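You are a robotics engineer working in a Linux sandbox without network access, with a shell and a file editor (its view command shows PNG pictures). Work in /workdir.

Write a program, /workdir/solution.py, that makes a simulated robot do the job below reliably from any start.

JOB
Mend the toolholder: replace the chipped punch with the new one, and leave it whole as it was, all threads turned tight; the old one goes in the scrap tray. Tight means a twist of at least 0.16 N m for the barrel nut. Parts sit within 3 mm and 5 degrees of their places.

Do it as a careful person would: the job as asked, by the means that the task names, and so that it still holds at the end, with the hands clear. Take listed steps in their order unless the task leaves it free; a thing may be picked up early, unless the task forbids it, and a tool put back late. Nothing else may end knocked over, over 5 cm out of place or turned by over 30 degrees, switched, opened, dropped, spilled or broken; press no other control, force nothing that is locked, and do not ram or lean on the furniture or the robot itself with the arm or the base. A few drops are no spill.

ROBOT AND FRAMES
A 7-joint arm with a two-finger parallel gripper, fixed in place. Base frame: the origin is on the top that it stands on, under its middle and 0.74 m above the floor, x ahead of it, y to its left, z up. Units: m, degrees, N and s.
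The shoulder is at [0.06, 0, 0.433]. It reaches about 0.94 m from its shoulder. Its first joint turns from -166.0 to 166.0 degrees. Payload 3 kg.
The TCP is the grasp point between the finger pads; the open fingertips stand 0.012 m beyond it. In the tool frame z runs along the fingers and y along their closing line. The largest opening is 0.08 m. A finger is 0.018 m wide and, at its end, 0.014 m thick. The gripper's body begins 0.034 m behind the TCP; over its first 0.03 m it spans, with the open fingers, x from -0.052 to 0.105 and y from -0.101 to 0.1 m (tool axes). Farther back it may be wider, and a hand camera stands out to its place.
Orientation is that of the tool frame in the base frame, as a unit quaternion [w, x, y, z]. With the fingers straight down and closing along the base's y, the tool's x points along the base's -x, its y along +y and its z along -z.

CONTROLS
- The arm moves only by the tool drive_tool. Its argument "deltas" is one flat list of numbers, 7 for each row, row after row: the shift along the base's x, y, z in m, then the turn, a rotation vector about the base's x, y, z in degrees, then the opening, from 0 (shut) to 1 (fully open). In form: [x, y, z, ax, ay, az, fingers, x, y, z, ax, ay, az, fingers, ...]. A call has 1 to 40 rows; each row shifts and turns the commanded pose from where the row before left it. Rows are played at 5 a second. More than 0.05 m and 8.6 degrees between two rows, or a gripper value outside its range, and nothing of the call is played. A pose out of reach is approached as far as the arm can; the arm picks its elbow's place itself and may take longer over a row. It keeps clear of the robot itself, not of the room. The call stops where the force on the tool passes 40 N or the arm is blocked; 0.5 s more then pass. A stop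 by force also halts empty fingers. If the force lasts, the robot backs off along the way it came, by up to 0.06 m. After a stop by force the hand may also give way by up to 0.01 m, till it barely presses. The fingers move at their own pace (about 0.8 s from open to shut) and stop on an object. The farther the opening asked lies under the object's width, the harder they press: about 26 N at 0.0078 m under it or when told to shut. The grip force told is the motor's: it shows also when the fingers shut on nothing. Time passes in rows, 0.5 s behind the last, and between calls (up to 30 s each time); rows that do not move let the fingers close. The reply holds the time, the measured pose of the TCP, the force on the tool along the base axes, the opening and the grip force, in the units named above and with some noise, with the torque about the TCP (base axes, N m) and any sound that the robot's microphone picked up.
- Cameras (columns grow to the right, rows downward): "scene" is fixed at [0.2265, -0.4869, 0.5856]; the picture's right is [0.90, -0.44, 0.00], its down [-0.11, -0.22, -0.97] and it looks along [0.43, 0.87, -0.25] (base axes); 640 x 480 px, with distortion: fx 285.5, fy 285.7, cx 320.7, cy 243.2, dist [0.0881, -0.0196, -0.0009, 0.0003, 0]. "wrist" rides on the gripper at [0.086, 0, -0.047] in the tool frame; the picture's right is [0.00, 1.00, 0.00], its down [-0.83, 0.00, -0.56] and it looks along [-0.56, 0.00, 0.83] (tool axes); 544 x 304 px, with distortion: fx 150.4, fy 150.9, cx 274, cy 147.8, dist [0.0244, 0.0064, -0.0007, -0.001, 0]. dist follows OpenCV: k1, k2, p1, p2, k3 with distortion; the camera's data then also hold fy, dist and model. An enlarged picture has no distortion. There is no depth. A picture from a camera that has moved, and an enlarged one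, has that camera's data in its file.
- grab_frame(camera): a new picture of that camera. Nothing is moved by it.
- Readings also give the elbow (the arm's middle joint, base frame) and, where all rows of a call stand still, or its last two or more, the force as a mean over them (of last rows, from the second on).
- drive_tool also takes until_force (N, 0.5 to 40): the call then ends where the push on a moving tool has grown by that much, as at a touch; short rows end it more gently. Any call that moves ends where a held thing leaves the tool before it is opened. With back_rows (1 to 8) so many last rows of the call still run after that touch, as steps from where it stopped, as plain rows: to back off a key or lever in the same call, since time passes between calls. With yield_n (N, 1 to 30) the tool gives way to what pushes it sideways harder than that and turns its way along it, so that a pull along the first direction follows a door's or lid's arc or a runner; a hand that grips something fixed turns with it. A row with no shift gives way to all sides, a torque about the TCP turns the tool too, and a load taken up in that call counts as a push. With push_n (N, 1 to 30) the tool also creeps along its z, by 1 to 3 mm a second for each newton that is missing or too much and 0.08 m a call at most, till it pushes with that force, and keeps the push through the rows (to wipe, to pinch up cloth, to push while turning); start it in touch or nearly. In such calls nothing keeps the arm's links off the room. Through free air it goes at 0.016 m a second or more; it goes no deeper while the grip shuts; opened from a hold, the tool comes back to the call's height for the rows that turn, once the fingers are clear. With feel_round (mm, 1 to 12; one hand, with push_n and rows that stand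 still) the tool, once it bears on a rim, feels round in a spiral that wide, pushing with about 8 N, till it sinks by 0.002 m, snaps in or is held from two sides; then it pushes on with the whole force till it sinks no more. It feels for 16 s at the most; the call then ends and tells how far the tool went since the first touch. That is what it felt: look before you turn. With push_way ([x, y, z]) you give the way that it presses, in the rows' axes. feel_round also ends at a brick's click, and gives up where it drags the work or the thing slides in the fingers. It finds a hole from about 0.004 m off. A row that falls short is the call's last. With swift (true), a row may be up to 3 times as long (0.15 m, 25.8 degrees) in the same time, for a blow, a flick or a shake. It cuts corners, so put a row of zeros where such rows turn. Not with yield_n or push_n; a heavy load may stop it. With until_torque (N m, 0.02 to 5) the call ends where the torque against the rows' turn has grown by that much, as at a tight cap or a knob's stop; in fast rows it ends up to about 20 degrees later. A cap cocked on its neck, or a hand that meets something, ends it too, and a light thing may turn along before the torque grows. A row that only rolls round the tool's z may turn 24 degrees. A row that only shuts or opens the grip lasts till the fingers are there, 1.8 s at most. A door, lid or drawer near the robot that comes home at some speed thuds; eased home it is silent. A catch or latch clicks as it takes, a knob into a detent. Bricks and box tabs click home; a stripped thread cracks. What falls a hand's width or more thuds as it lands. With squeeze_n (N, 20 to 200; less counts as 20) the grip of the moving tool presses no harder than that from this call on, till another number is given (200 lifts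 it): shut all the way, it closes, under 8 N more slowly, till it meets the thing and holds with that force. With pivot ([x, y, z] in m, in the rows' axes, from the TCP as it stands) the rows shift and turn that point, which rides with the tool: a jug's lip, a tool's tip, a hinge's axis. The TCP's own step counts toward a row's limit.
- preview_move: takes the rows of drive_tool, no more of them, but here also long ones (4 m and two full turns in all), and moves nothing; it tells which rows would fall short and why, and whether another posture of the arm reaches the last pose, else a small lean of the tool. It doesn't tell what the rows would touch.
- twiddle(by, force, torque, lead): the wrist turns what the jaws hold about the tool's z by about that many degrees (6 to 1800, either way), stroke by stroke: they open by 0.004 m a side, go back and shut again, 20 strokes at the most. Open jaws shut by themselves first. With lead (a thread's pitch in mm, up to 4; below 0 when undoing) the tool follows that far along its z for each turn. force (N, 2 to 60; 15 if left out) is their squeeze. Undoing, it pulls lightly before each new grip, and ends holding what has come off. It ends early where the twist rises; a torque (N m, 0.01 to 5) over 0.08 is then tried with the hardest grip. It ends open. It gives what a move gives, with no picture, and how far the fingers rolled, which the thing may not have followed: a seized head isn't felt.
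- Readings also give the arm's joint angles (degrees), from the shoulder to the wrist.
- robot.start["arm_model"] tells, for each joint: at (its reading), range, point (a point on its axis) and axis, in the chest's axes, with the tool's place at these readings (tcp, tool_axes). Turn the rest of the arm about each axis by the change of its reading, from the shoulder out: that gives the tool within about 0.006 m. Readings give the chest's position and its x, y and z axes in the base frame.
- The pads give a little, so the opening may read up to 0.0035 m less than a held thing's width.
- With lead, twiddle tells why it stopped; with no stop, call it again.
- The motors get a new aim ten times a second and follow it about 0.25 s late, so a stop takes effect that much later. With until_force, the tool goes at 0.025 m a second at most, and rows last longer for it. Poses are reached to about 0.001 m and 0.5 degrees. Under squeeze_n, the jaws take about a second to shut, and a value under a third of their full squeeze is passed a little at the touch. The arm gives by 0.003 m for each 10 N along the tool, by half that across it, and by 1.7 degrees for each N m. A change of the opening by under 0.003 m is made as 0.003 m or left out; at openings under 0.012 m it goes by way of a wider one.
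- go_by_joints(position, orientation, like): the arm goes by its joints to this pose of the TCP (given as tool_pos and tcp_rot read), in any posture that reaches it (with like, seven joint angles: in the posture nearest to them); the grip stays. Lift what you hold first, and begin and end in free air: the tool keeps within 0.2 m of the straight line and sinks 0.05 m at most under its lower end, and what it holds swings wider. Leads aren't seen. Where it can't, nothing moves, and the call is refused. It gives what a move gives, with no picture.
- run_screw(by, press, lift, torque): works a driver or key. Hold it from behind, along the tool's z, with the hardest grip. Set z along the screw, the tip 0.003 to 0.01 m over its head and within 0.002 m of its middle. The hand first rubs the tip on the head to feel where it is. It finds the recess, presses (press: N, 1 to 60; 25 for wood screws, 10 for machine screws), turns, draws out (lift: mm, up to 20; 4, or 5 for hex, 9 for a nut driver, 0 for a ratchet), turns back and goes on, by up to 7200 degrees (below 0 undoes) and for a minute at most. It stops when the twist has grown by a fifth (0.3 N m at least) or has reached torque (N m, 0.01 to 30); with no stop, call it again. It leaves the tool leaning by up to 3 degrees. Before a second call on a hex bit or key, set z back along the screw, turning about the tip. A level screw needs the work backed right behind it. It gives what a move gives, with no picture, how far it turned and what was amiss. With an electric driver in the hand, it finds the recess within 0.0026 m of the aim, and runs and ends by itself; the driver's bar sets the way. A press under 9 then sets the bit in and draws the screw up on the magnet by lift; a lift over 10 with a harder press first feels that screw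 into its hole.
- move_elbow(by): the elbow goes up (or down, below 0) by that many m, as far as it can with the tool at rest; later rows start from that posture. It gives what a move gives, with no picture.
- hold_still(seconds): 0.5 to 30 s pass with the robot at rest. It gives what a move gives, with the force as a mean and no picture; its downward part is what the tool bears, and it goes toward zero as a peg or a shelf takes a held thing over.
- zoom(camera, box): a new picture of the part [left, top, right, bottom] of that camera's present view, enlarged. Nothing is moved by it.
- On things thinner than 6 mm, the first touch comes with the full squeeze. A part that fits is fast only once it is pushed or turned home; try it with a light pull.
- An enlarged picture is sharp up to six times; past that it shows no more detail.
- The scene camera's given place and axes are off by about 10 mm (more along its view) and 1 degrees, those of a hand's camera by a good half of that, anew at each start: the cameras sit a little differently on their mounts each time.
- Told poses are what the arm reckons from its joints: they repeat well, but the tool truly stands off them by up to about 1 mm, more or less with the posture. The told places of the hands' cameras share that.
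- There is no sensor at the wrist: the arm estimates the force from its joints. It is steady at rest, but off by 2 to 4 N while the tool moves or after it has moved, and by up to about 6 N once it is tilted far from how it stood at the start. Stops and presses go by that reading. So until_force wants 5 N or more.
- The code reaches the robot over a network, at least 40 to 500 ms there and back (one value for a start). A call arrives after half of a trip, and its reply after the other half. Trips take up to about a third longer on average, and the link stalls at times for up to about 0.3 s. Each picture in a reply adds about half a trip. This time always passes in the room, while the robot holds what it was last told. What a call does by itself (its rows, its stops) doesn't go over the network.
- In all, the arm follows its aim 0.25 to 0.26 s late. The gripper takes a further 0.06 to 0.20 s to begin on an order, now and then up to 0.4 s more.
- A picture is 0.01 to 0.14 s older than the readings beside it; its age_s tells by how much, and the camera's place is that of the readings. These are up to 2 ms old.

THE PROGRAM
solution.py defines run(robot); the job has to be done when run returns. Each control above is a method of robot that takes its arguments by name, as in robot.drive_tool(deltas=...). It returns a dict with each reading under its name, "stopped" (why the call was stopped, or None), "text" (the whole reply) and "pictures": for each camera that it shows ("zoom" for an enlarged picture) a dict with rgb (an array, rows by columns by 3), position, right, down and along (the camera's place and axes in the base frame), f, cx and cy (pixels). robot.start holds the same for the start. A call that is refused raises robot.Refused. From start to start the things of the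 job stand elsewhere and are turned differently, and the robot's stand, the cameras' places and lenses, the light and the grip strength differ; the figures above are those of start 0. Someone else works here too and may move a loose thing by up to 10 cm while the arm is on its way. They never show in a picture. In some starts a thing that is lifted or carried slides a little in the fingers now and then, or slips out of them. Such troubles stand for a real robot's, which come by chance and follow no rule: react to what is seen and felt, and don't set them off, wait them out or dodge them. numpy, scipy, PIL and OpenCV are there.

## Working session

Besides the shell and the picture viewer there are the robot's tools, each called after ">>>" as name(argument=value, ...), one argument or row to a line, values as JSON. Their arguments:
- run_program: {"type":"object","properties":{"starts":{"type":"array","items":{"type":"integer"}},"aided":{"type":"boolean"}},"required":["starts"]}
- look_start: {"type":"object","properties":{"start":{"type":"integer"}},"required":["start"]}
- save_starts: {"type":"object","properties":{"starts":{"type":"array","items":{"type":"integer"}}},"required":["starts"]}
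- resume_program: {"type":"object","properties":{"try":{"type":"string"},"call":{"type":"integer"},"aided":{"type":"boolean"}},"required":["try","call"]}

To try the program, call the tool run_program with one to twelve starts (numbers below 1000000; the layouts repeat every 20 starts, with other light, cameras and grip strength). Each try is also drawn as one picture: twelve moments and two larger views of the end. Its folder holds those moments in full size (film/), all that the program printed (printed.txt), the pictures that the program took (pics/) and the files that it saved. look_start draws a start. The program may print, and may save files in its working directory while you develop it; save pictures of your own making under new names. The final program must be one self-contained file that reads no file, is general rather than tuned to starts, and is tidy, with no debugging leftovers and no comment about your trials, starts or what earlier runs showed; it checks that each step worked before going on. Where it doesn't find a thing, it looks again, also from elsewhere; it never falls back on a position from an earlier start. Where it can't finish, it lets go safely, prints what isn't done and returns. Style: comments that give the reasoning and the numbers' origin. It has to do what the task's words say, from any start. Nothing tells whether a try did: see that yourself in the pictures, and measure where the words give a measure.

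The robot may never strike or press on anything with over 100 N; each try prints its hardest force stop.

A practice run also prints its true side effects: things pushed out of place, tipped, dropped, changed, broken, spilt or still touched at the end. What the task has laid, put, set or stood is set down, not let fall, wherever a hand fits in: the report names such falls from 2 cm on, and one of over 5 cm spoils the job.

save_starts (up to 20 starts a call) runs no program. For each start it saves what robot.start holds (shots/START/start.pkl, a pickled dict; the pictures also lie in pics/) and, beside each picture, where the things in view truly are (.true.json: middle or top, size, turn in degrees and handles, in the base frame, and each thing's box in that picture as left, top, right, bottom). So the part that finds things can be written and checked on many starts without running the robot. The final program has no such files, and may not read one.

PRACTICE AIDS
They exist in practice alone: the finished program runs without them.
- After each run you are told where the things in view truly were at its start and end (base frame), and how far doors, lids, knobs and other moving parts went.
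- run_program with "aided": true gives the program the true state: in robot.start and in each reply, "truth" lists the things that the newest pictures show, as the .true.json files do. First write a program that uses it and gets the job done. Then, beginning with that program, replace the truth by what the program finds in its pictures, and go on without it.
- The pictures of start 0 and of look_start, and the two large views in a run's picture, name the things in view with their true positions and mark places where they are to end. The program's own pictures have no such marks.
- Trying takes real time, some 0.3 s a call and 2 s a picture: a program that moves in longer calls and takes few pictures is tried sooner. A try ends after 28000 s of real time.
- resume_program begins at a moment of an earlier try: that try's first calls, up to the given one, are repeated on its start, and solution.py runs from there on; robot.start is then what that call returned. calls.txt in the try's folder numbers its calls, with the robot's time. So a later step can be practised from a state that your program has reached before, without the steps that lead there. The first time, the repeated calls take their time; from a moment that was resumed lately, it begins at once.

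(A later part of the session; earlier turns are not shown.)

View /tmp/sc0.png

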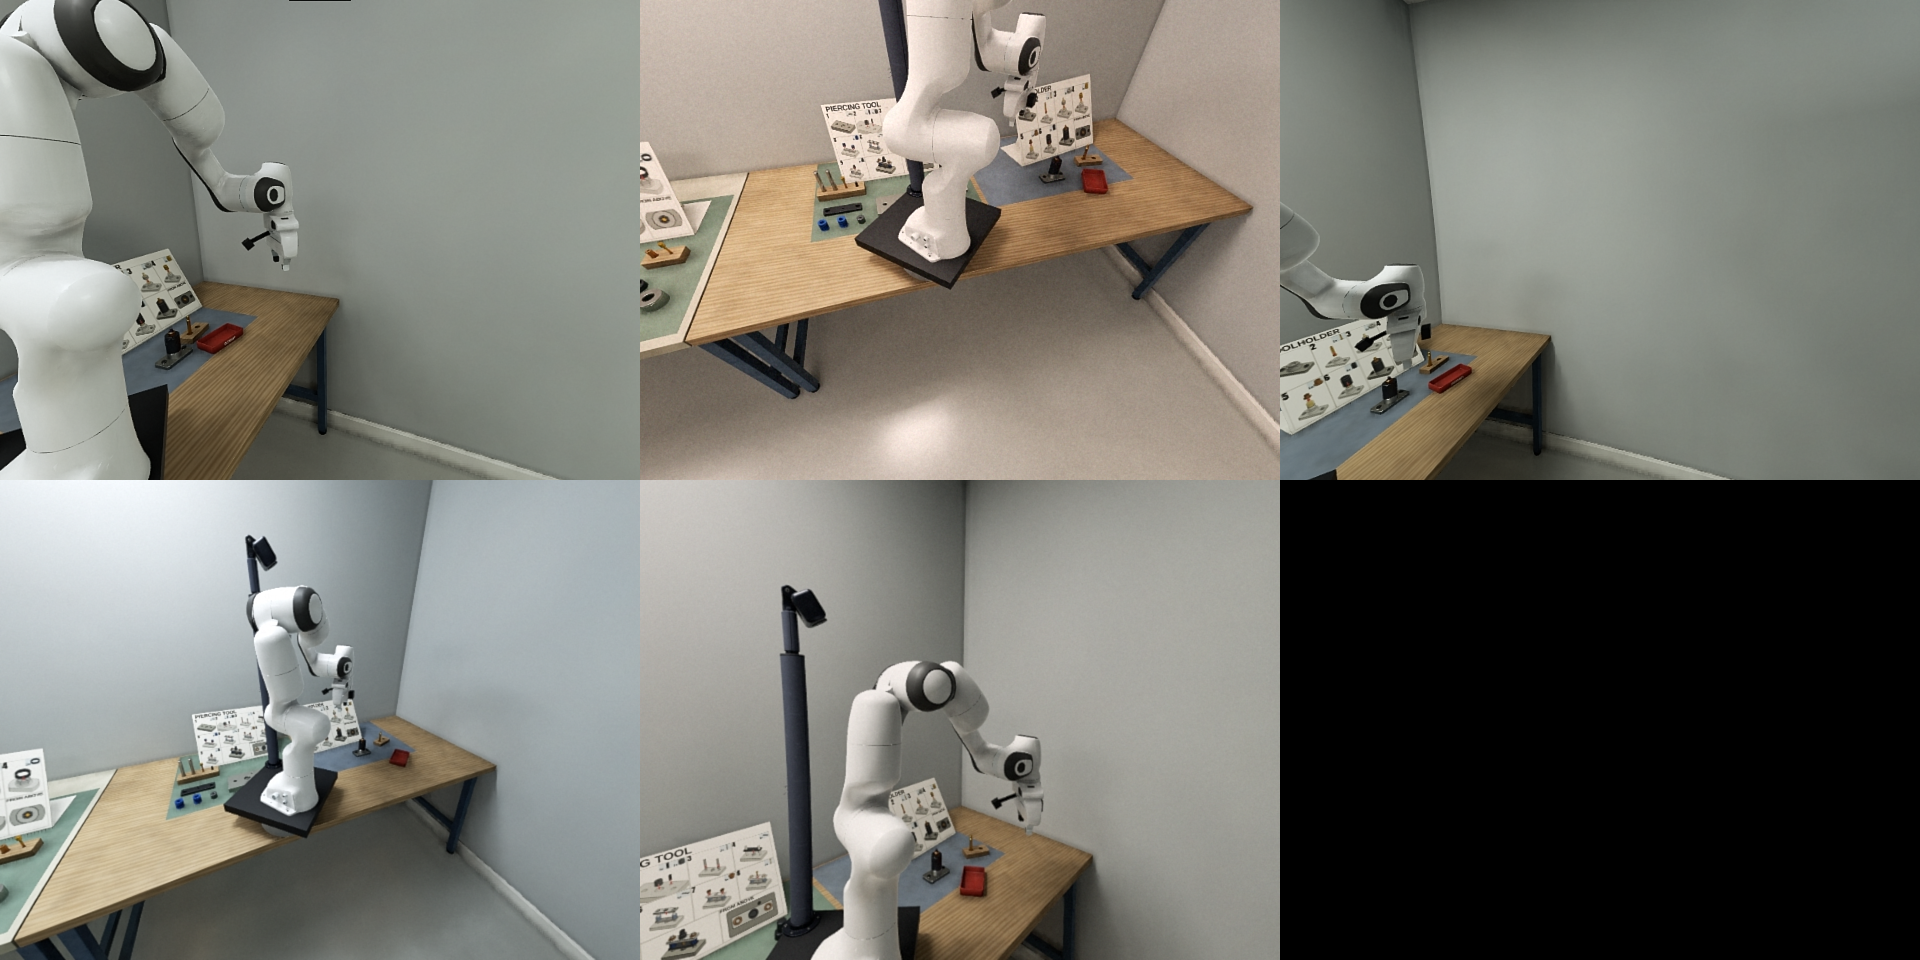

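View /tmp/sc1.png

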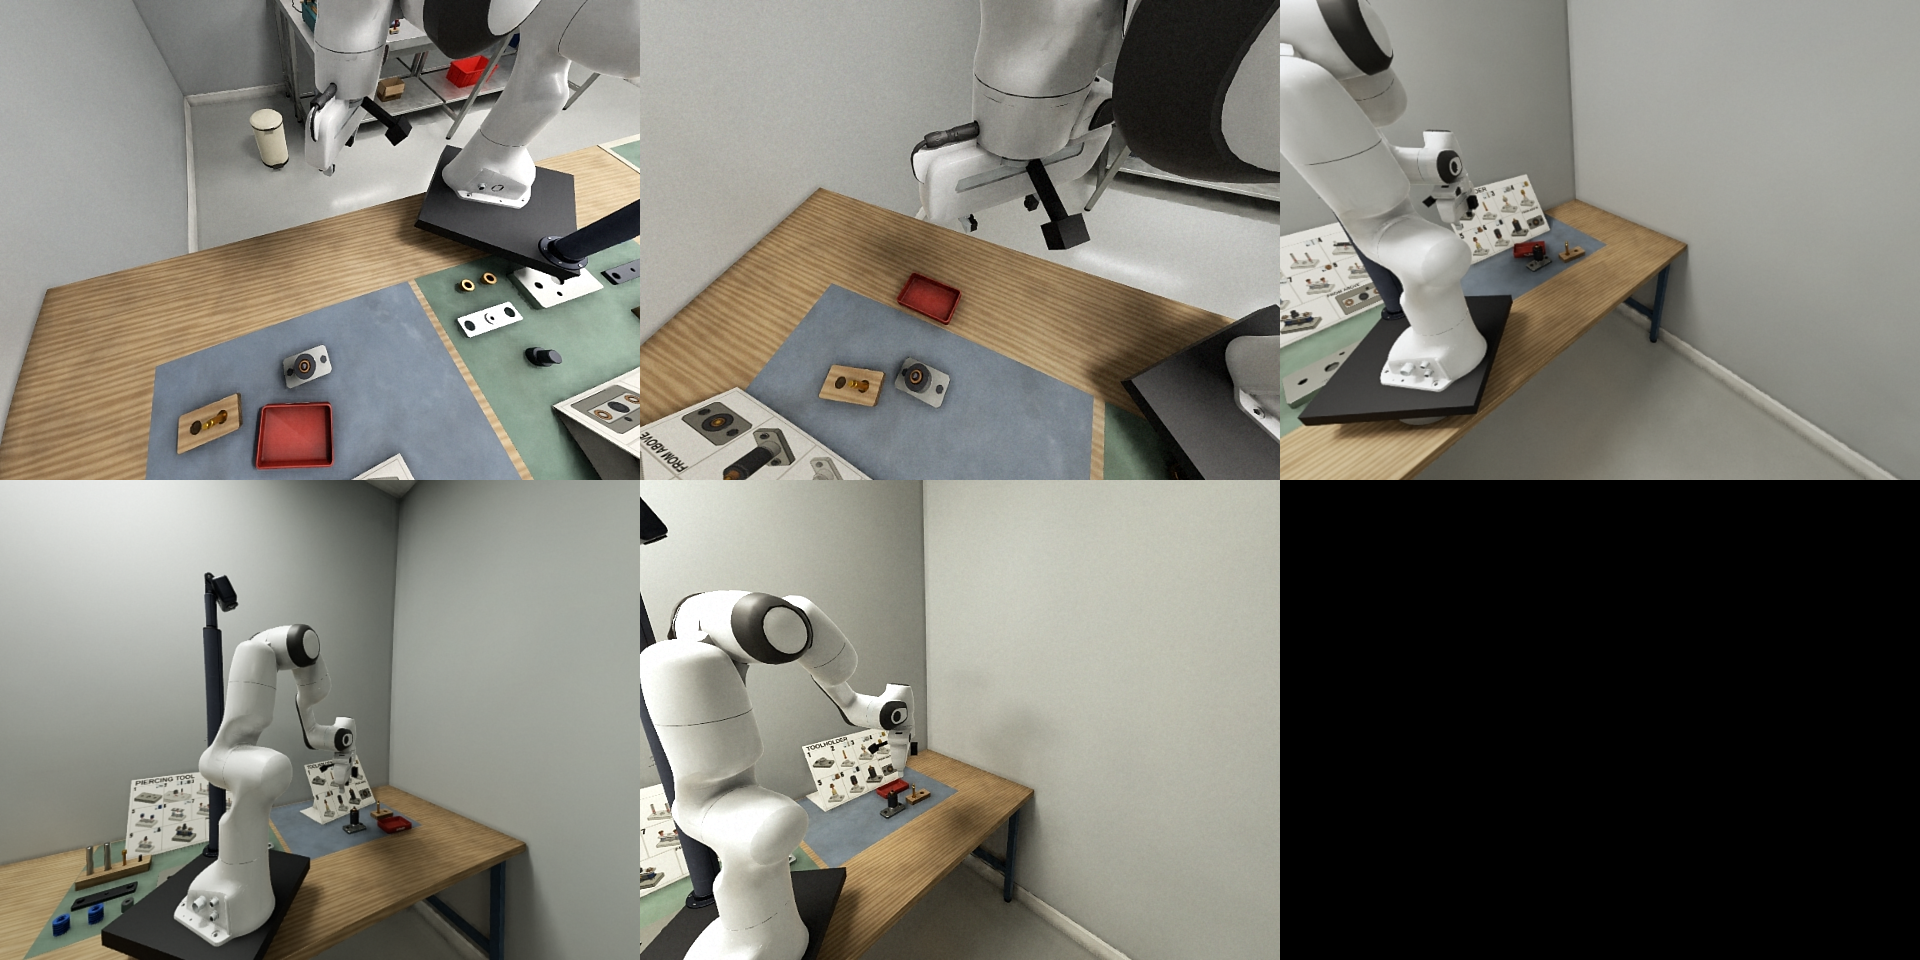

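View /tmp/sc2.png

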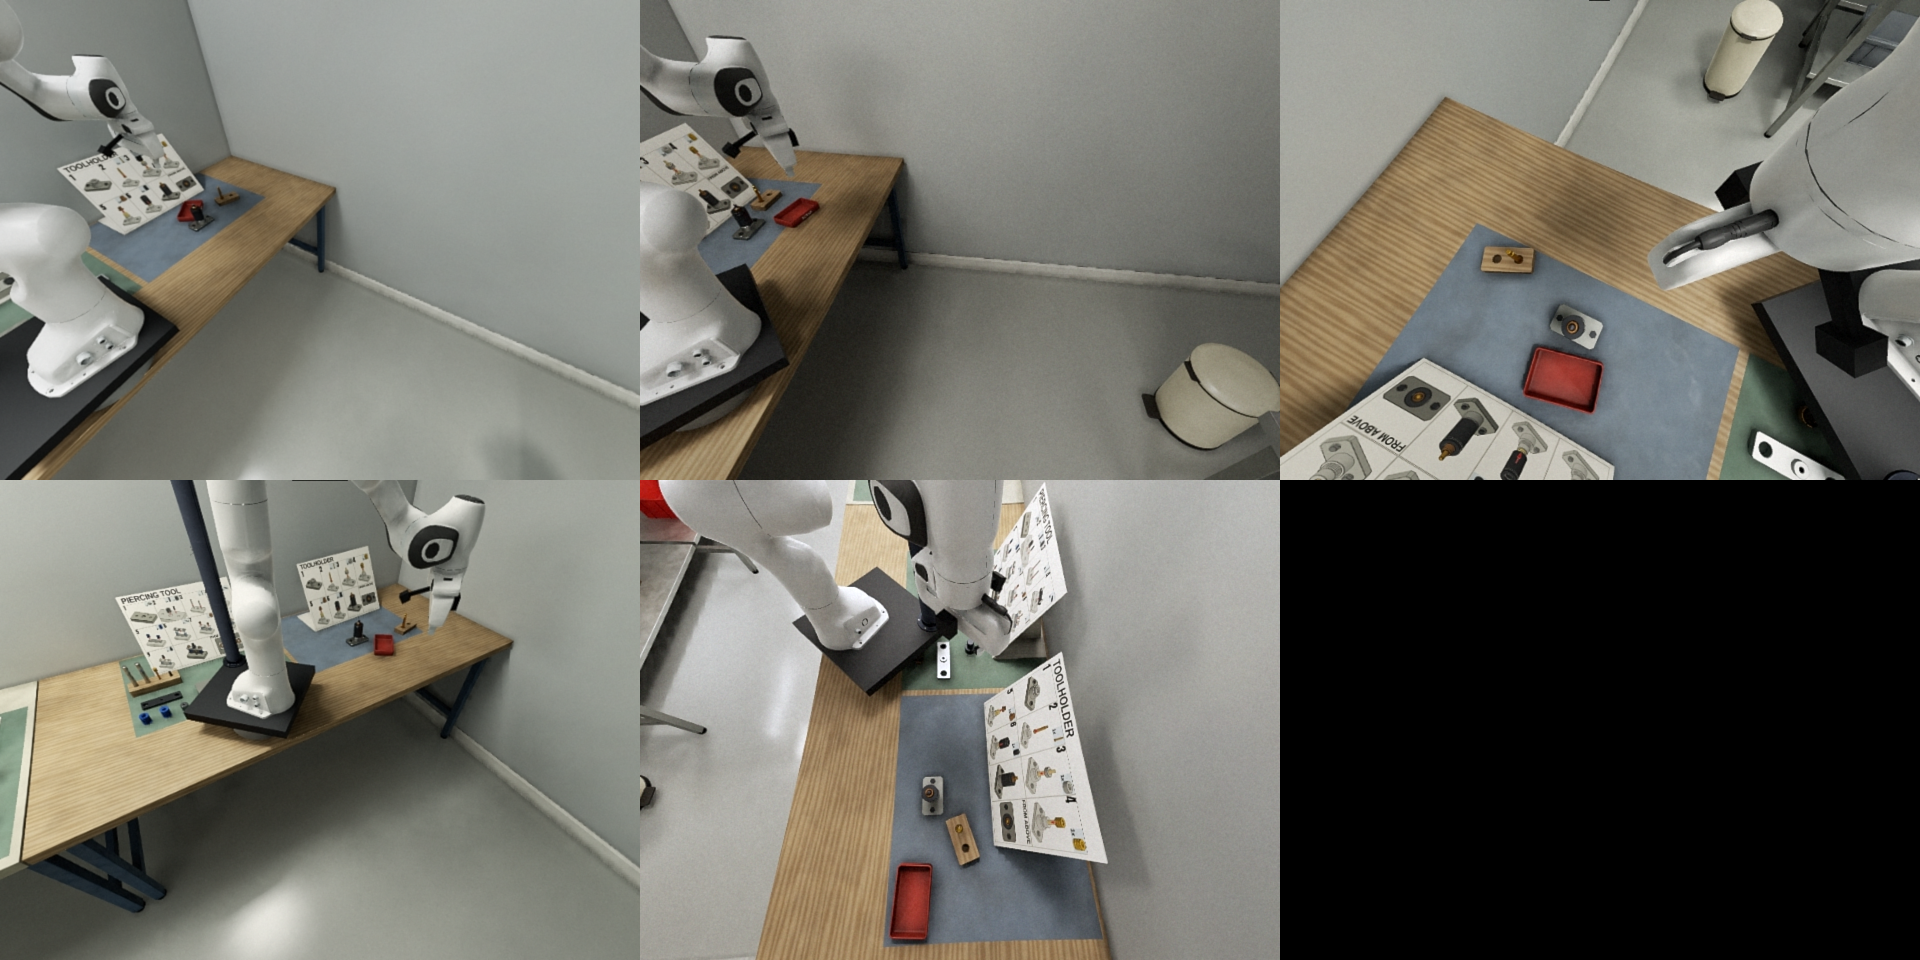

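View /tmp/sc3.png

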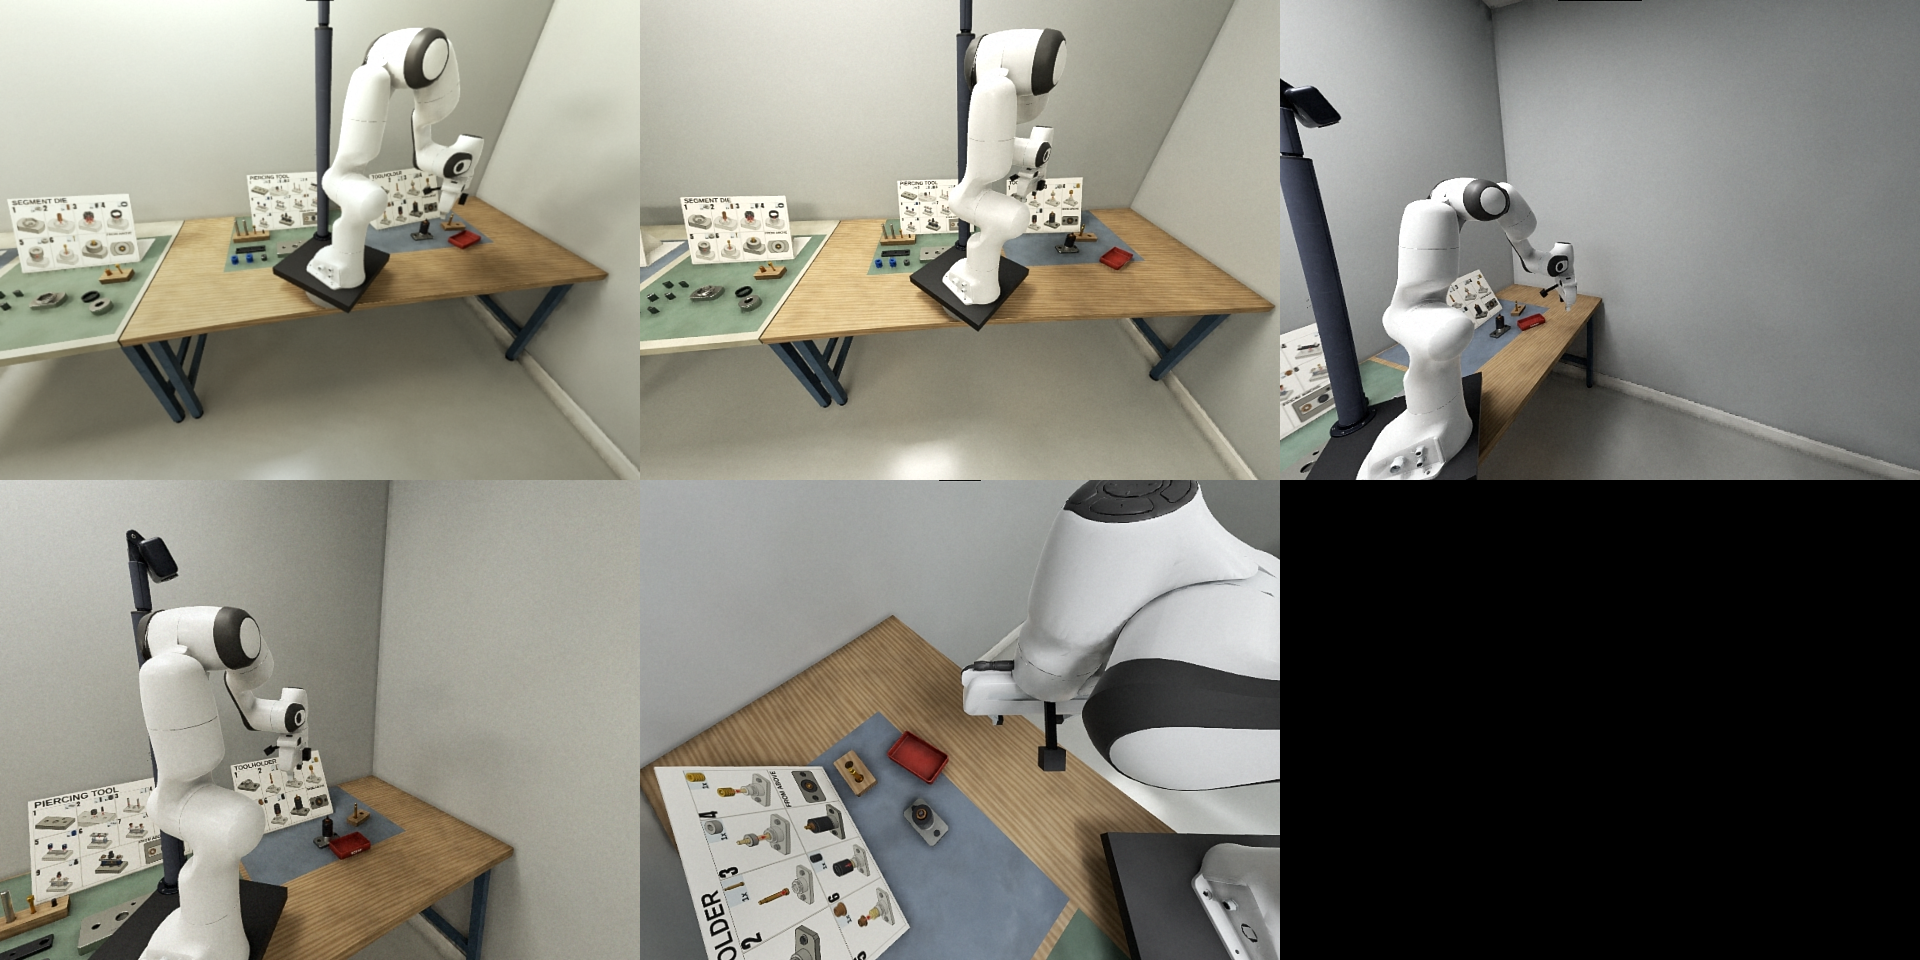

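```bash
cd /workdir; cat > solution.py <<'E'
import numpy as np
from PIL import Image
def run(robot):
    print(robot.start.get('truth'))
    boxes=[[370,70,465,170],[370,70,420,120],[410,70,460,120],[370,115,420,170],[410,110,460,160],[390,140,480,200]]
    if robot.start['tool_pos'][0]>0.2:
        boxes=[[0,280,280,480],[20,280,130,390],[110,280,220,390],[40,370,150,480],[150,370,270,480],[260,310,320,370],[185,265,245,325]]
    for i,b in enumerate(boxes):
        r=robot.zoom(camera='scene',box=b)
        p=r['pictures']['zoom']
        print(r['text'],{k:(v if k!='rgb' else v.shape) for k,v in p.items()})
E
```

```text
(no output)
```

>>> run_program(
  starts=[1,19],
  aided=true,
)

```text
start 1: the program ran to its end; ended at 1 s after 6 calls; force stops 0; side effects: none; picture: runs/003_start1/film.png
truly, at the start (base frame, m): new punch middle [0.303, 0.801, 0.05], turned 35.0 degrees; stripper nose middle [0.219, 0.622, 0.088], turned 45.0 degrees; barrel nut middle [0.219, 0.622, 0.06], turned 45.0 degrees; chipped punch middle [0.219, 0.622, 0.071], turned 45.0 degrees; unit scrap top [0.383, 0.66, 0.004], turned 109.0 degrees; punch plate middle [-0.127, 0.325, 0.011], turned 45.0 degrees; guide bush middle [-0.067, 0.265, 0.012], turned 45.0 degrees; leaflet middle [0.112, 0.875, 0.133], turned 56.0 degrees; guide bush middle [-0.113, 0.219, 0.012], turned 45.0 degrees; scrap tray middle [0.383, 0.66, 0.014], turned 109.0 degrees
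truly, at the end (base frame, m): new punch middle [0.303, 0.801, 0.05], turned 35.0 degrees; stripper nose middle [0.219, 0.622, 0.088], turned 45.0 degrees; barrel nut middle [0.219, 0.622, 0.06], turned 45.0 degrees; chipped punch middle [0.219, 0.622, 0.071], turned 45.0 degrees; unit scrap top [0.383, 0.66, 0.004], turned 109.0 degrees; punch plate middle [-0.127, 0.325, 0.011], turned 45.0 degrees; guide bush middle [-0.067, 0.265, 0.012], turned 45.0 degrees; leaflet middle [0.112, 0.875, 0.133], turned 56.0 degrees; guide bush middle [-0.113, 0.219, 0.012], turned 45.0 degrees; scrap tray middle [0.383, 0.66, 0.014], turned 109.0 degrees
centre': [-0.127, 0.325, 0.011], 'size': [0.148, 0.044, 0.022], 'yaw': 45.0, 'tilt': 0, 'foot_top_z': [0.0, 0.022]}, {'name': 'guide bush', 'centre': [-0.067, 0.265, 0.012], 'size': [0.03, 0.03, 0.023], 'yaw': 45.0, 'tilt': 0, 'foot_top_z': [0.0, 0.023]}, {'name': 'leaflet', 'centre': [0.112, 0.875, 0.133], 'size': [0.42, 0.193, 0.265], 'yaw': 56.0, 'tilt': 0, 'foot_top_z': [0.0, 0.265]}, {'name': 'guide bush', 'centre': [-0.113, 0.219, 0.012], 'size': [0.03, 0.03, 0.023], 'yaw': 45.0, 'tilt': 0, 'foot_top_z': [0.0, 0.023]}, {'name': 'scrap tray', 'centre': [0.383, 0.66, 0.014], 'size': [0.14, 0.085, 0.028], 'yaw': 109.0, 'tilt': 0, 'foot_top_z': [0.0, 0.028]}]
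4.98 times; it has an f, cx and cy of its own {'position': array([ 0.395 , -0.4911,  0.7383]), 'right': array([0.8732, 0.4874, 0.    ]), 'down': array([ 0.359 , -0.6431, -0.6764]), 'along': array([-0.3297,  0.5906, -0.7365]), 'f': 1389.5, 'cx': -148.8, 'cy': 834.1, 'age_s': 0.034, 'rgb': (480, 640, 3)}
10.09 times; it has an f, cx and cy of its own {'position': array([ 0.395 , -0.4911,  0.7383]), 'right': array([0.8732, 0.4874, 0.    ]), 'down': array([ 0.359 , -0.6431, -0.6764]), 'along': array([-0.3297,  0.5906, -0.7365]), 'f': 2815.0, 'cx': -409.1, 'cy': 1690.0, 'age_s': 0.028, 'rgb': (480, 640, 3)}
10.04 times; it has an f, cx and cy of its own {'position': array([ 0.395 , -0.4911,  0.7383]), 'right': array([0.8732, 0.4874, 0.    ]), 'down': array([ 0.359 , -0.6431, -0.6764]), 'along': array([-0.3297,  0.5906, -0.7365]), 'f': 2801.4, 'cx': -788.1, 'cy': 1674.1, 'age_s': 0.039, 'rgb': (480, 640, 3)}
8.96 times; it has an f, cx and cy of its own {'position': array([ 0.395 , -0.4911,  0.7383]), 'right': array([0.8732, 0.4874, 0.    ]), 'down': array([ 0.359 , -0.6431, -0.6764]), 'along': array([-0.3297,  0.5906, -0.7365]), 'f': 2499.4, 'cx': -333.9, 'cy': 1124.1, 'age_s': 0.016, 'rgb': (480, 640, 3)}
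9.87 times; it has an f, cx and cy of its own {'position': array([ 0.395 , -0.4911,  0.7383]), 'right': array([0.8732, 0.4874, 0.    ]), 'down': array([ 0.359 , -0.6431, -0.6764]), 'along': array([-0.3297,  0.5906, -0.7365]), 'f': 2752.6, 'cx': -777.5, 'cy': 1278.1, 'age_s': 0.017, 'rgb': (480, 640, 3)}
7.37 times; it has an f, cx and cy of its own {'position': array([ 0.395 , -0.4911,  0.7383]), 'right': array([0.8732, 0.4874, 0.    ]), 'down': array([ 0.359 , -0.6431, -0.6764]), 'along': array([-0.3297,  0.5906, -0.7365]), 'f': 2056.3, 'cx': -502.3, 'cy': 768.1, 'age_s': 0.034, 'rgb': (480, 640, 3)}

start 19: the program ran to its end; ended at 5 s after 7 calls; force stops 0; side effects: none; picture: runs/003_start19/film.png
truly, at the start (base frame, m): new punch middle [0.285, 0.754, 0.05], turned 41.0 degrees; stripper nose middle [0.184, 0.587, 0.088], turned 45.0 degrees; barrel nut middle [0.184, 0.587, 0.06], turned 45.0 degrees; chipped punch middle [0.184, 0.587, 0.071], turned 45.0 degrees; unit scrap top [0.342, 0.614, 0.004], turned 57.0 degrees; scrap tray middle [0.342, 0.614, 0.014], turned 57.0 degrees
truly, at the end (base frame, m): new punch middle [0.285, 0.754, 0.05], turned 41.0 degrees; stripper nose middle [0.184, 0.587, 0.088], turned 45.0 degrees; barrel nut middle [0.184, 0.587, 0.06], turned 45.0 degrees; chipped punch middle [0.184, 0.587, 0.071], turned 45.0 degrees; unit scrap top [0.342, 0.614, 0.004], turned 57.0 degrees; scrap tray middle [0.342, 0.614, 0.014], turned 57.0 degrees
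ame': 'chipped punch', 'centre': [0.184, 0.587, 0.071], 'size': [0.018, 0.018, 0.08], 'yaw': 45.0, 'tilt': 0, 'foot_top_z': [0.031, 0.111]}, {'name': 'unit scrap', 'top': [0.342, 0.614, 0.004], 'size': [0.134, 0.079], 'yaw': 57.0}, {'name': 'scrap tray', 'centre': [0.342, 0.614, 0.014], 'size': [0.14, 0.085, 0.028], 'yaw': 57.0, 'tilt': 0, 'foot_top_z': [0.0, 0.028]}]
2.46 times; it has an f, cx and cy of its own {'position': array([0.0573, 0.5   , 0.7361]), 'right': array([ 0.0046, -1.    ,  0.    ]), 'down': array([-0.877 , -0.004 , -0.4805]), 'along': array([ 0.4805,  0.0022, -0.877 ]), 'f': 700.4, 'cx': 735.6, 'cy': -80.7, 'age_s': 0.094, 'rgb': (480, 640, 3)}
4.55 times; it has an f, cx and cy of its own {'position': array([0.0573, 0.5   , 0.7361]), 'right': array([ 0.0046, -1.    ,  0.    ]), 'down': array([-0.877 , -0.004 , -0.4805]), 'along': array([ 0.4805,  0.0022, -0.877 ]), 'f': 1294.9, 'cx': 1375.0, 'cy': -157.8, 'age_s': 0.084, 'rgb': (480, 640, 3)}
4.48 times; it has an f, cx and cy of its own {'position': array([0.0573, 0.5   , 0.7361]), 'right': array([ 0.0046, -1.    ,  0.    ]), 'down': array([-0.877 , -0.004 , -0.4805]), 'along': array([ 0.4805,  0.0022, -0.877 ]), 'f': 1274.4, 'cx': 993.0, 'cy': -159.1, 'age_s': 0.094, 'rgb': (480, 640, 3)}
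4.62 times; it has an f, cx and cy of its own {'position': array([0.0573, 0.5   , 0.7361]), 'right': array([ 0.0046, -1.    ,  0.    ]), 'down': array([-0.877 , -0.004 , -0.4805]), 'along': array([ 0.4805,  0.0022, -0.877 ]), 'f': 1314.1, 'cx': 1297.5, 'cy': -548.7, 'age_s': 0.054, 'rgb': (480, 640, 3)}
4.62 times; it has an f, cx and cy of its own {'position': array([0.0573, 0.5   , 0.7361]), 'right': array([ 0.0046, -1.    ,  0.    ]), 'down': array([-0.877 , -0.004 , -0.4805]), 'along': array([ 0.4805,  0.0022, -0.877 ]), 'f': 1315.0, 'cx': 811.5, 'cy': -564.1, 'age_s': 0.037, 'rgb': (480, 640, 3)}
8.19 times; it has an f, cx and cy of its own {'position': array([0.0573, 0.5   , 0.7361]), 'right': array([ 0.0046, -1.    ,  0.    ]), 'down': array([-0.877 , -0.004 , -0.4805]), 'along': array([ 0.4805,  0.0022, -0.877 ]), 'f': 2331.1, 'cx': 569.3, 'cy': -542.6, 'age_s': 0.087, 'rgb': (480, 640, 3)}
8.09 times; it has an f, cx and cy of its own {'position': array([0.0573, 0.5   , 0.7361]), 'right': array([ 0.0046, -1.    ,  0.    ]), 'down': array([-0.877 , -0.004 , -0.4805]), 'along': array([ 0.4805,  0.0022, -0.877 ]), 'f': 2303.8, 'cx': 1162.4, 'cy': -174.0, 'age_s': 0.094, 'rgb': (480, 640, 3)}
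```

```bash
cd /workdir; ls runs/003_start1/pics runs/003_start19/pics; cat runs/003_start1/calls.txt; cat > mont.py <<'E'
import sys
from PIL import Image, ImageDraw
def mont(out,files,cols=3,scale=1.0):
    ims=[Image.open(f).convert('RGB') for f in files]
    w=int(max(i.width for i in ims)*scale);h=int(max(i.height for i in ims)*scale)
    rows=(len(ims)+cols-1)//cols
    W=Image.new('RGB',(w*cols,h*rows))
    for k,i in enumerate(ims):
        i=i.resize((int(i.width*scale),int(i.height*scale)),Image.LANCZOS)
        ImageDraw.Draw(i).text((3,3),files[k].split('/')[-1],fill=(255,255,0))
        W.paste(i,((k%cols)*w,(k//cols)*h))
    W.save(out)
if __name__=='__main__':
    mont(sys.argv[1],sys.argv[4:],int(sys.argv[2]),float(sys.argv[3]))
E
python3 mont.py /tmp/a.png 3 1 runs/003_start1/pics/*zoom*.png; python3 mont.py /tmp/b.png 3 1 $(ls runs/003_start19/pics/*zoom*.png | tail -6)
```

```text
runs/003_start1/pics:
000_scene.json
000_scene.png
000_wrist.json
000_wrist.png
001_zoom.json
001_zoom.png
002_zoom.json
002_zoom.png
003_zoom.json
003_zoom.png
004_zoom.json
004_zoom.png
005_zoom.json
005_zoom.png
006_zoom.json
006_zoom.png

runs/003_start19/pics:
000_scene.json
000_scene.png
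000_wrist.json
000_wrist.png
001_zoom.json
001_zoom.png
002_zoom.json
002_zoom.png
003_zoom.json
003_zoom.png
004_zoom.json
004_zoom.png
005_zoom.json
005_zoom.png
006_zoom.json
006_zoom.png
007_zoom.json
007_zoom.png
1 0.1 s zoom
2 0.4 s zoom
3 0.6 s zoom
4 0.8 s zoom
5 1.0 s zoom
6 1.2 s zoom
```

View /tmp/a.png

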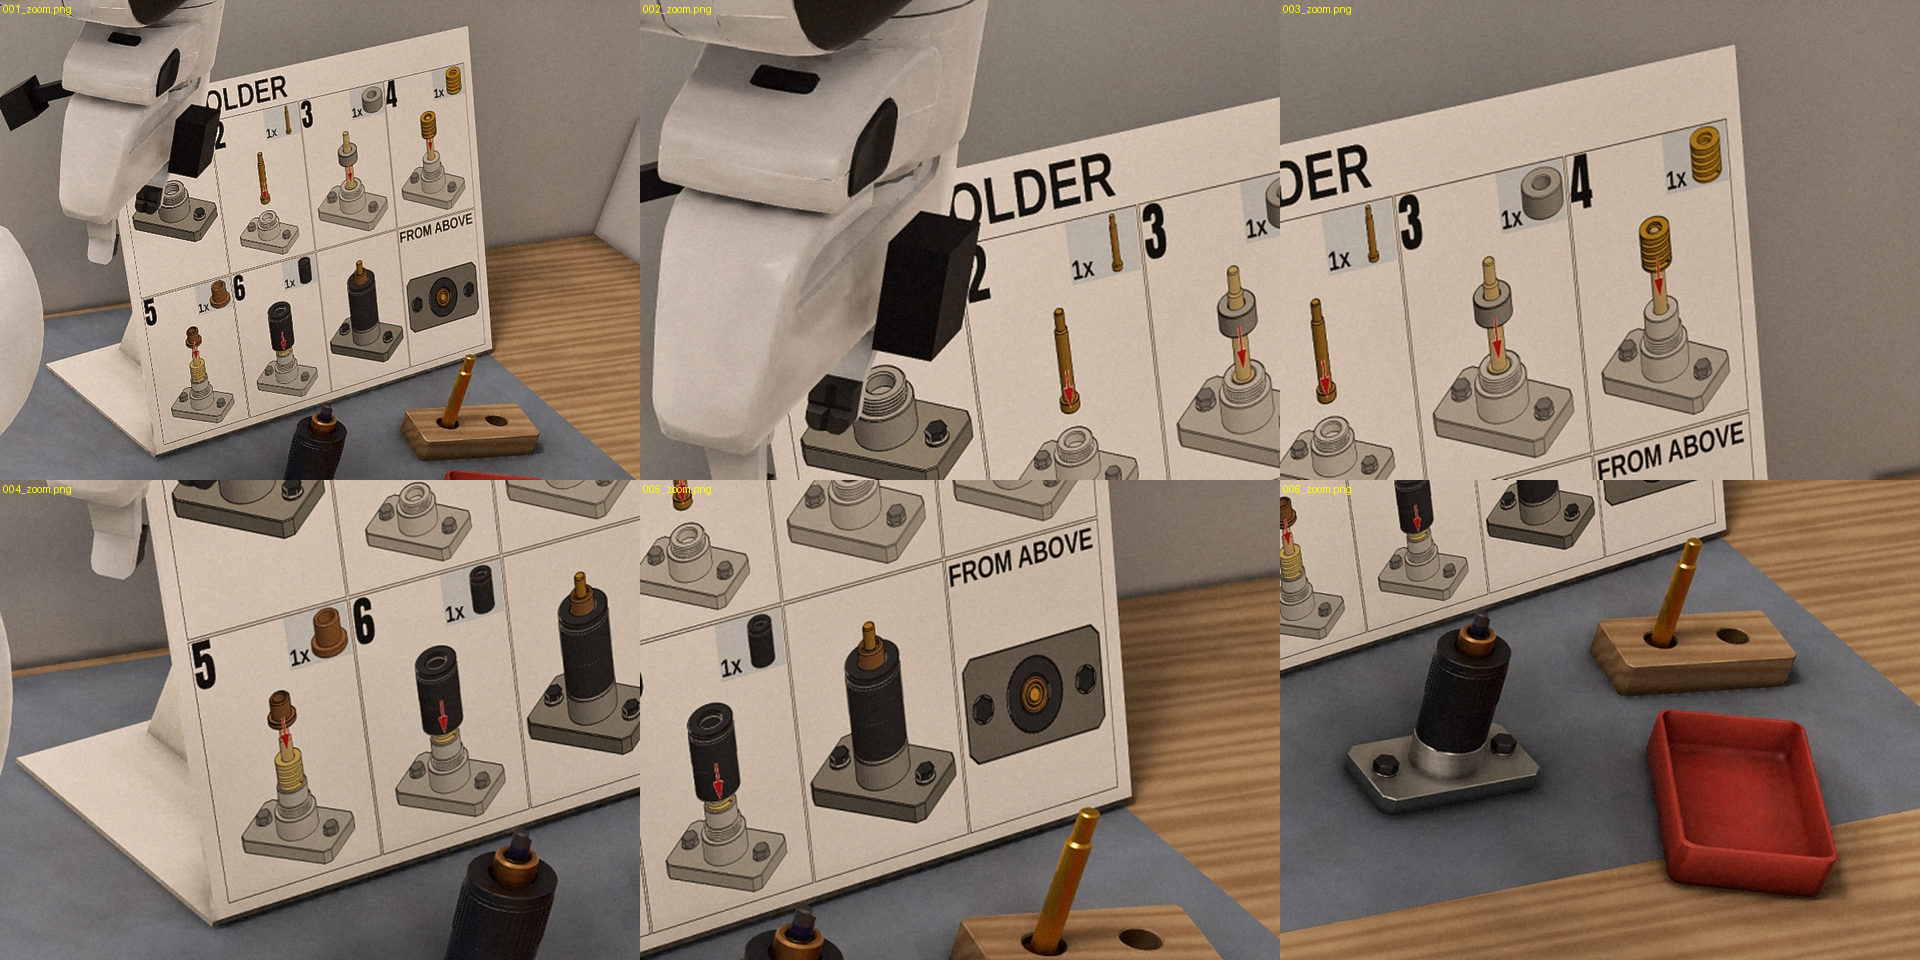

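View /tmp/b.png

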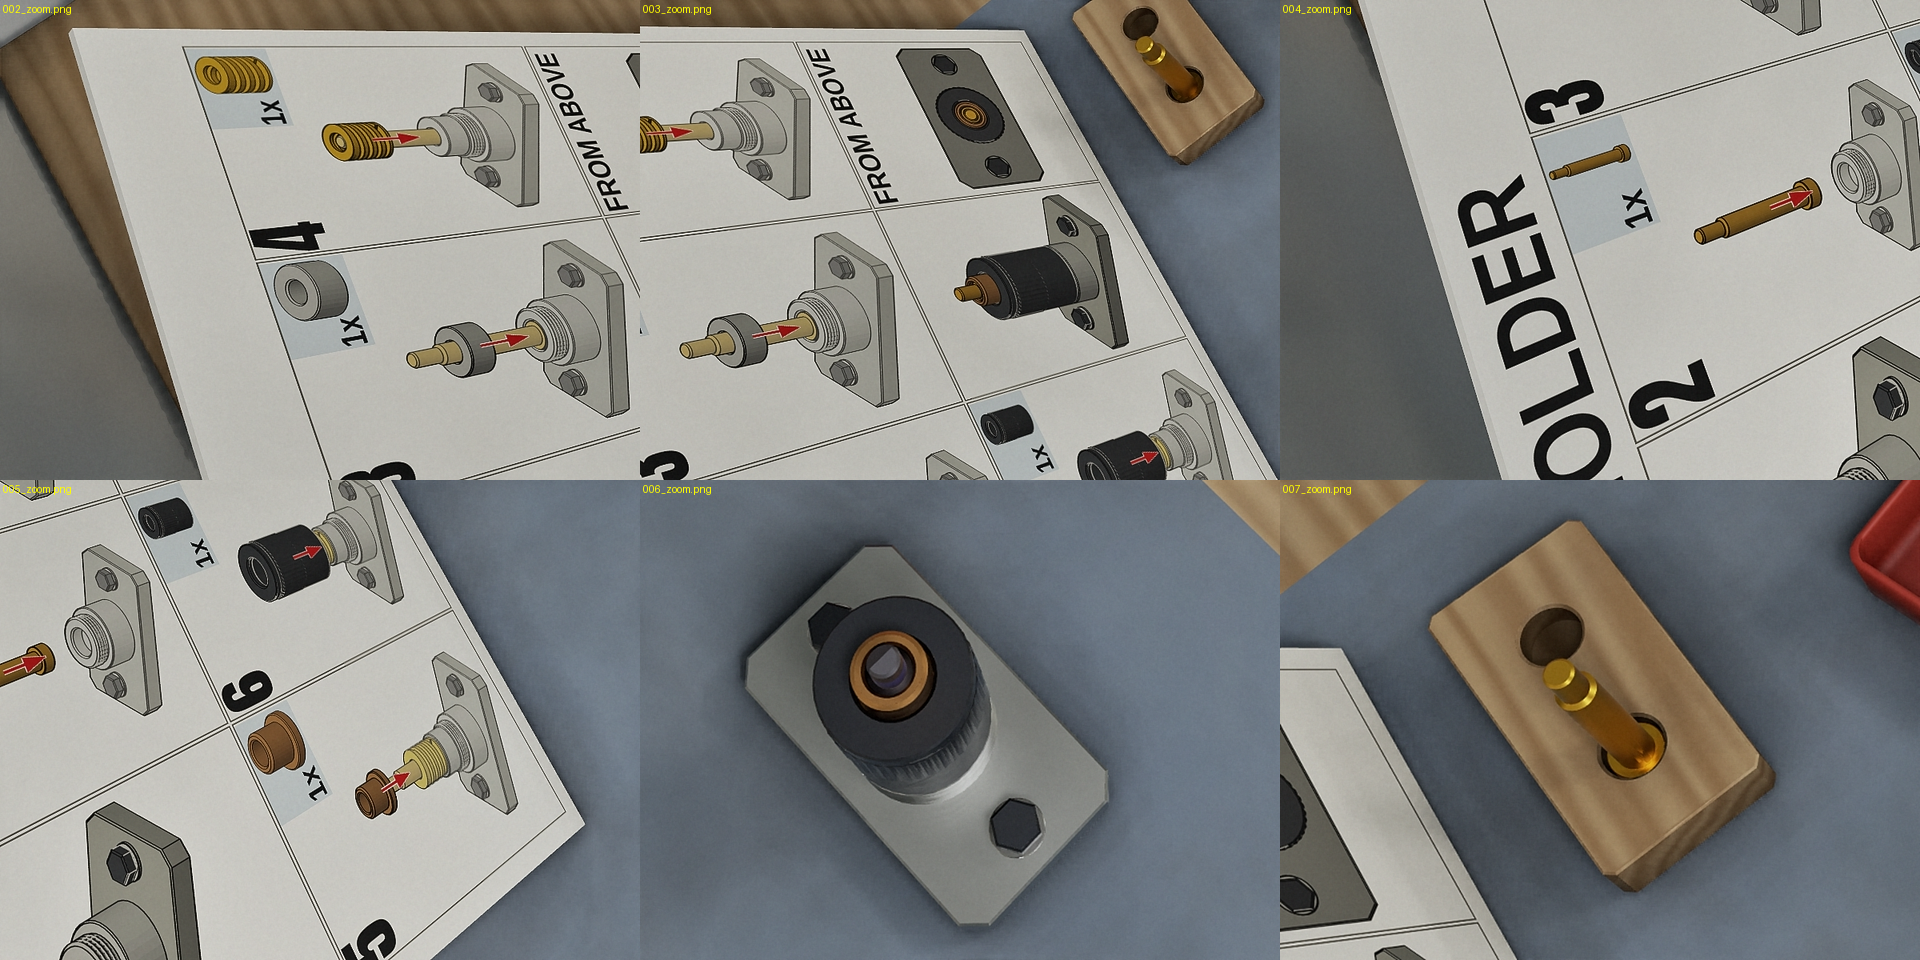

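```bash
cd /workdir; mkdir -p dev; cat > dev/lib0.py <<'E'
import numpy as np, cv2, pickle, time
from scipy.spatial.transform import Rotation as Rot
np.set_printoptions(precision=4, suppress=True, linewidth=200)
def down(yaw, tilt=0.0):
    c,s=np.cos(np.radians(yaw)),np.sin(np.radians(yaw))
    R=np.array([[-c,-s,0],[-s,c,0],[0,0,-1.0]])
    return R@Rot.from_euler('y',tilt,degrees=True).as_matrix()
class Arm:
    def __init__(s,robot):
        s.r=robot; s.take(robot.start); s.open=min(1,s.gap/0.08); s.log=[]; s.truth=robot.start.get('truth')
    def take(s,r):
        s.last=r
        if 'tool_pos' in r:
            s.p=np.array(r['tool_pos']); w,x,y,z=r['tcp_rot']; s.R=Rot.from_quat([x,y,z,w]).as_matrix()
            s.gap=r['finger_gap']; s.F=np.array(r['wrist_force']); s.M=np.array(r['moment'])
        if r.get('truth'): s.truth=r['truth']
        return r
    def show(s,tag=''):
        r=s.last
        print(tag,'t',r.get('clock'),'p',s.p,'yaw %.1f'%np.degrees(np.arctan2(-s.R[1,0],-s.R[0,0])),'z',s.R[:,2],'F',s.F,'M',s.M,'gap',s.gap,r.get('grip_force'),'stop',r.get('stopped'))
    def drive(s,rows,**k):
        s.open=rows[-1][6]
        return s.take(s.r.drive_tool(deltas=[float(v) for row in rows for v in row],**k))
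    def goto(s,p=None,R=None,gap=None,step=0.04,hold=0,**k):
        p=s.p if p is None else np.array(p,float); R=s.R if R is None else R
        o=s.open if gap is None else gap/0.08
        d=p-s.p; w=Rot.from_matrix(R@s.R.T).as_rotvec(degrees=True)
        n=int(max(1,np.ceil(np.linalg.norm(d)/step),np.ceil(np.linalg.norm(w)/8)))
        rows=[[*(d/n),*(w/n),o]]*n+[[0]*6+[o]]*hold
        for i in range(0,len(rows),40): r=s.drive(rows[i:i+40],**k)
        return r
    def grip(s,gap,**k):
        return s.drive([[0]*6+[gap/0.08]],**k)
    def thing(s,name):
        for t in s.truth:
            if t['name']==name: return t
    def pic(s,cam='wrist',box=None):
        r=s.r.grab_frame(camera=cam) if box is None else s.r.zoom(camera=cam,box=[int(v) for v in box])
        if r.get('truth'): s.truth=r['truth']
        return r['pictures'][cam if box is None else 'zoom']
    def tell(s,names=('barrel','nose','spring','spacer','punch','collar','sleeve','ring')):
        for t in s.truth:
            if any(n in t['name'] for n in names) and 'plate' not in t['name']: print('    ',t['name'],t.get('centre'),t['size'],t['yaw'],t.get('tilt'),t.get('foot_top_z'))
def project(pic,P):
    d=np.asarray(P,float)-pic['position']
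    x,y,z=d@pic['right'],d@pic['down'],d@pic['along']
    return np.stack([pic['cx']+pic['f']*x/z,pic['cy']+pic.get('fy',pic['f'])*y/z],-1)
E
cat > dev/e1.py <<'E'
def run(robot):
    a=Arm(robot)
    H=np.array(a.thing('barrel nut')['centre']); H[2]=0
    up=lambda z:H+[0,0,z]
    r=a.goto(up(0.25),down(135)); print(r['text']); print(r.keys(), r['pictures'].keys()); a.show()
    a.goto(up(0.25),down(135)); a.show()
    a.pic(); print(a.truth)
    a.goto(up(0.14),down(135)); a.show()
    a.pic(); p=a.pic('wrist',[214,100,334,190]); print({k:(v if k!='rgb' else v.shape) for k,v in p.items()})
    a.goto(up(0.078),down(135),step=0.02); a.show()
    a.goto(up(0.078),down(135),step=0.02); a.show()
    a.pic()
    for i in range(4):
        r=a.take(robot.twiddle(by=-360,force=30,lead=-1.5)); print(r['text']); a.show()
        a.pic(); a.tell()
        if a.gap<0.042: break
E
cat dev/lib0.py dev/e1.py > solution.py
```

```text
(no output)
```

>>> run_program(
  starts=[19],
  aided=true,
)

```text
start 19: the program ran to its end; ended at 167 s after 17 calls; force stops 0; side effects: unit barrel is still touched; picture: runs/004_start19/film.png
truly, at the start (base frame, m): new punch middle [0.285, 0.754, 0.05], turned 41.0 degrees; stripper nose middle [0.184, 0.587, 0.088], turned 45.0 degrees; barrel nut middle [0.184, 0.587, 0.06], turned 45.0 degrees; chipped punch middle [0.184, 0.587, 0.071], turned 45.0 degrees; unit scrap top [0.342, 0.614, 0.004], turned 57.0 degrees; scrap tray middle [0.342, 0.614, 0.014], turned 57.0 degrees
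truly, at the end (base frame, m): new punch middle [0.285, 0.754, 0.05], turned 41.0 degrees; stripper nose middle [0.185, 0.587, 0.088], turned 45.0 degrees; barrel nut middle [0.185, 0.587, 0.07], turned 23.0 degrees; chipped punch middle [0.184, 0.587, 0.071], turned 45.0 degrees; unit scrap top [0.342, 0.614, 0.004], turned 57.0 degrees; scrap tray middle [0.342, 0.614, 0.014], turned 57.0 degrees; leaflet middle [0.098, 0.81, 0.133], turned 37.0 degrees; punch block middle [0.303, 0.77, 0.011], turned 41.0 degrees
1 -2.4 -3.1] M [ 0.24 -0.1  -0.07] gap 0.0638 0.1 stop None
     new punch [0.285, 0.754, 0.05] [0.018, 0.018, 0.08] 41.0 0 [0.01, 0.09]
     stripper nose [0.184, 0.587, 0.088] [0.028, 0.028, 0.021] 45.0 0 [0.077, 0.098]
     barrel nut [0.184, 0.587, 0.064] [0.042, 0.042, 0.057] 45.0 0 [0.035, 0.092]
     chipped punch [0.184, 0.587, 0.071] [0.018, 0.018, 0.08] 45.0 0 [0.031, 0.111]
     punch block [0.303, 0.77, 0.011] [0.11, 0.056, 0.022] 41.0 0 [0.0, 0.022]
clock: 131.9
tool_pos: [0.1844, 0.5864, 0.0851]
tcp_rot: [0.005, 0.923, -0.384, -0.011]
wrist_force: [-1.2, -0.8, -0.6]
mean force: [-1.23, -0.87, -0.55]
moment: [0.07, -0.15, 0.15]
finger_gap: 0.0638
grip_force: 0.0
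joint angles: [53.4, 47.1, 22.9, 110.3, -32.4, 29.4, -36.4]
elbow: [0.2031, 0.2471, 0.5921]
chest position: [0.0, 0.0, 0.433]
chest axes: [[1.0, 0.0, 0.0], [0.0, 1.0, 0.0], [0.0, 0.0, 1.0]]
fingers rolled: -360.0
strokes: 4
 t 131.9 p [0.1844 0.5864 0.0851] yaw 134.8 z [-0.0242 -0.0008 -0.9997] F [-1.2 -0.8 -0.6] M [ 0.07 -0.15  0.15] gap 0.0638 0.0 stop None
     new punch [0.285, 0.754, 0.05] [0.018, 0.018, 0.08] 41.0 0 [0.01, 0.09]
     stripper nose [0.184, 0.587, 0.087] [0.028, 0.028, 0.021] 45.0 0 [0.077, 0.098]
     barrel nut [0.184, 0.587, 0.066] [0.042, 0.042, 0.057] 46.0 0 [0.037, 0.094]
     chipped punch [0.184, 0.587, 0.071] [0.018, 0.018, 0.08] 45.0 0 [0.031, 0.111]
     punch block [0.303, 0.77, 0.011] [0.11, 0.056, 0.022] 41.0 0 [0.0, 0.022]
clock: 166.4
tool_pos: [0.1856, 0.5871, 0.092]
tcp_rot: [-0.012, 0.461, 0.887, -0.008]
wrist_force: [-0.4, 0.4, -4.1]
moment: [-0.06, -0.25, -0.07]
finger_gap: 0.0418
grip_force: 25.9
joint angles: [30.7, 60.0, 47.8, 107.2, -62.2, 44.7, -191.3]
elbow: [0.2879, 0.2059, 0.5431]
chest position: [0.0, 0.0, 0.433]
chest axes: [[1.0, 0.0, 0.0], [0.0, 1.0, 0.0], [0.0, 0.0, 1.0]]
fingers rolled: -351.0
strokes: 5
stopped: it has come off its thread and is still held
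 t 166.4 p [0.1856 0.5871 0.092 ] yaw -54.9 z [-0.0287 -0.0031 -0.9996] F [-0.4  0.4 -4.1] M [-0.06 -0.25 -0.07] gap 0.0418 25.9 stop it has come off its thread and is still held
     new punch [0.285, 0.754, 0.05] [0.018, 0.018, 0.08] 41.0 0 [0.01, 0.09]
     stripper nose [0.185, 0.587, 0.088] [0.028, 0.028, 0.021] 45.0 2 [0.077, 0.099]
     barrel nut [0.185, 0.587, 0.071] [0.042, 0.042, 0.057] 23.0 3 [0.041, 0.1]
     chipped punch [0.184, 0.587, 0.071] [0.018, 0.018, 0.08] 45.0 1 [0.031, 0.111]
     punch block [0.303, 0.77, 0.011] [0.11, 0.056, 0.022] 41.0 0 [0.0, 0.022]
```

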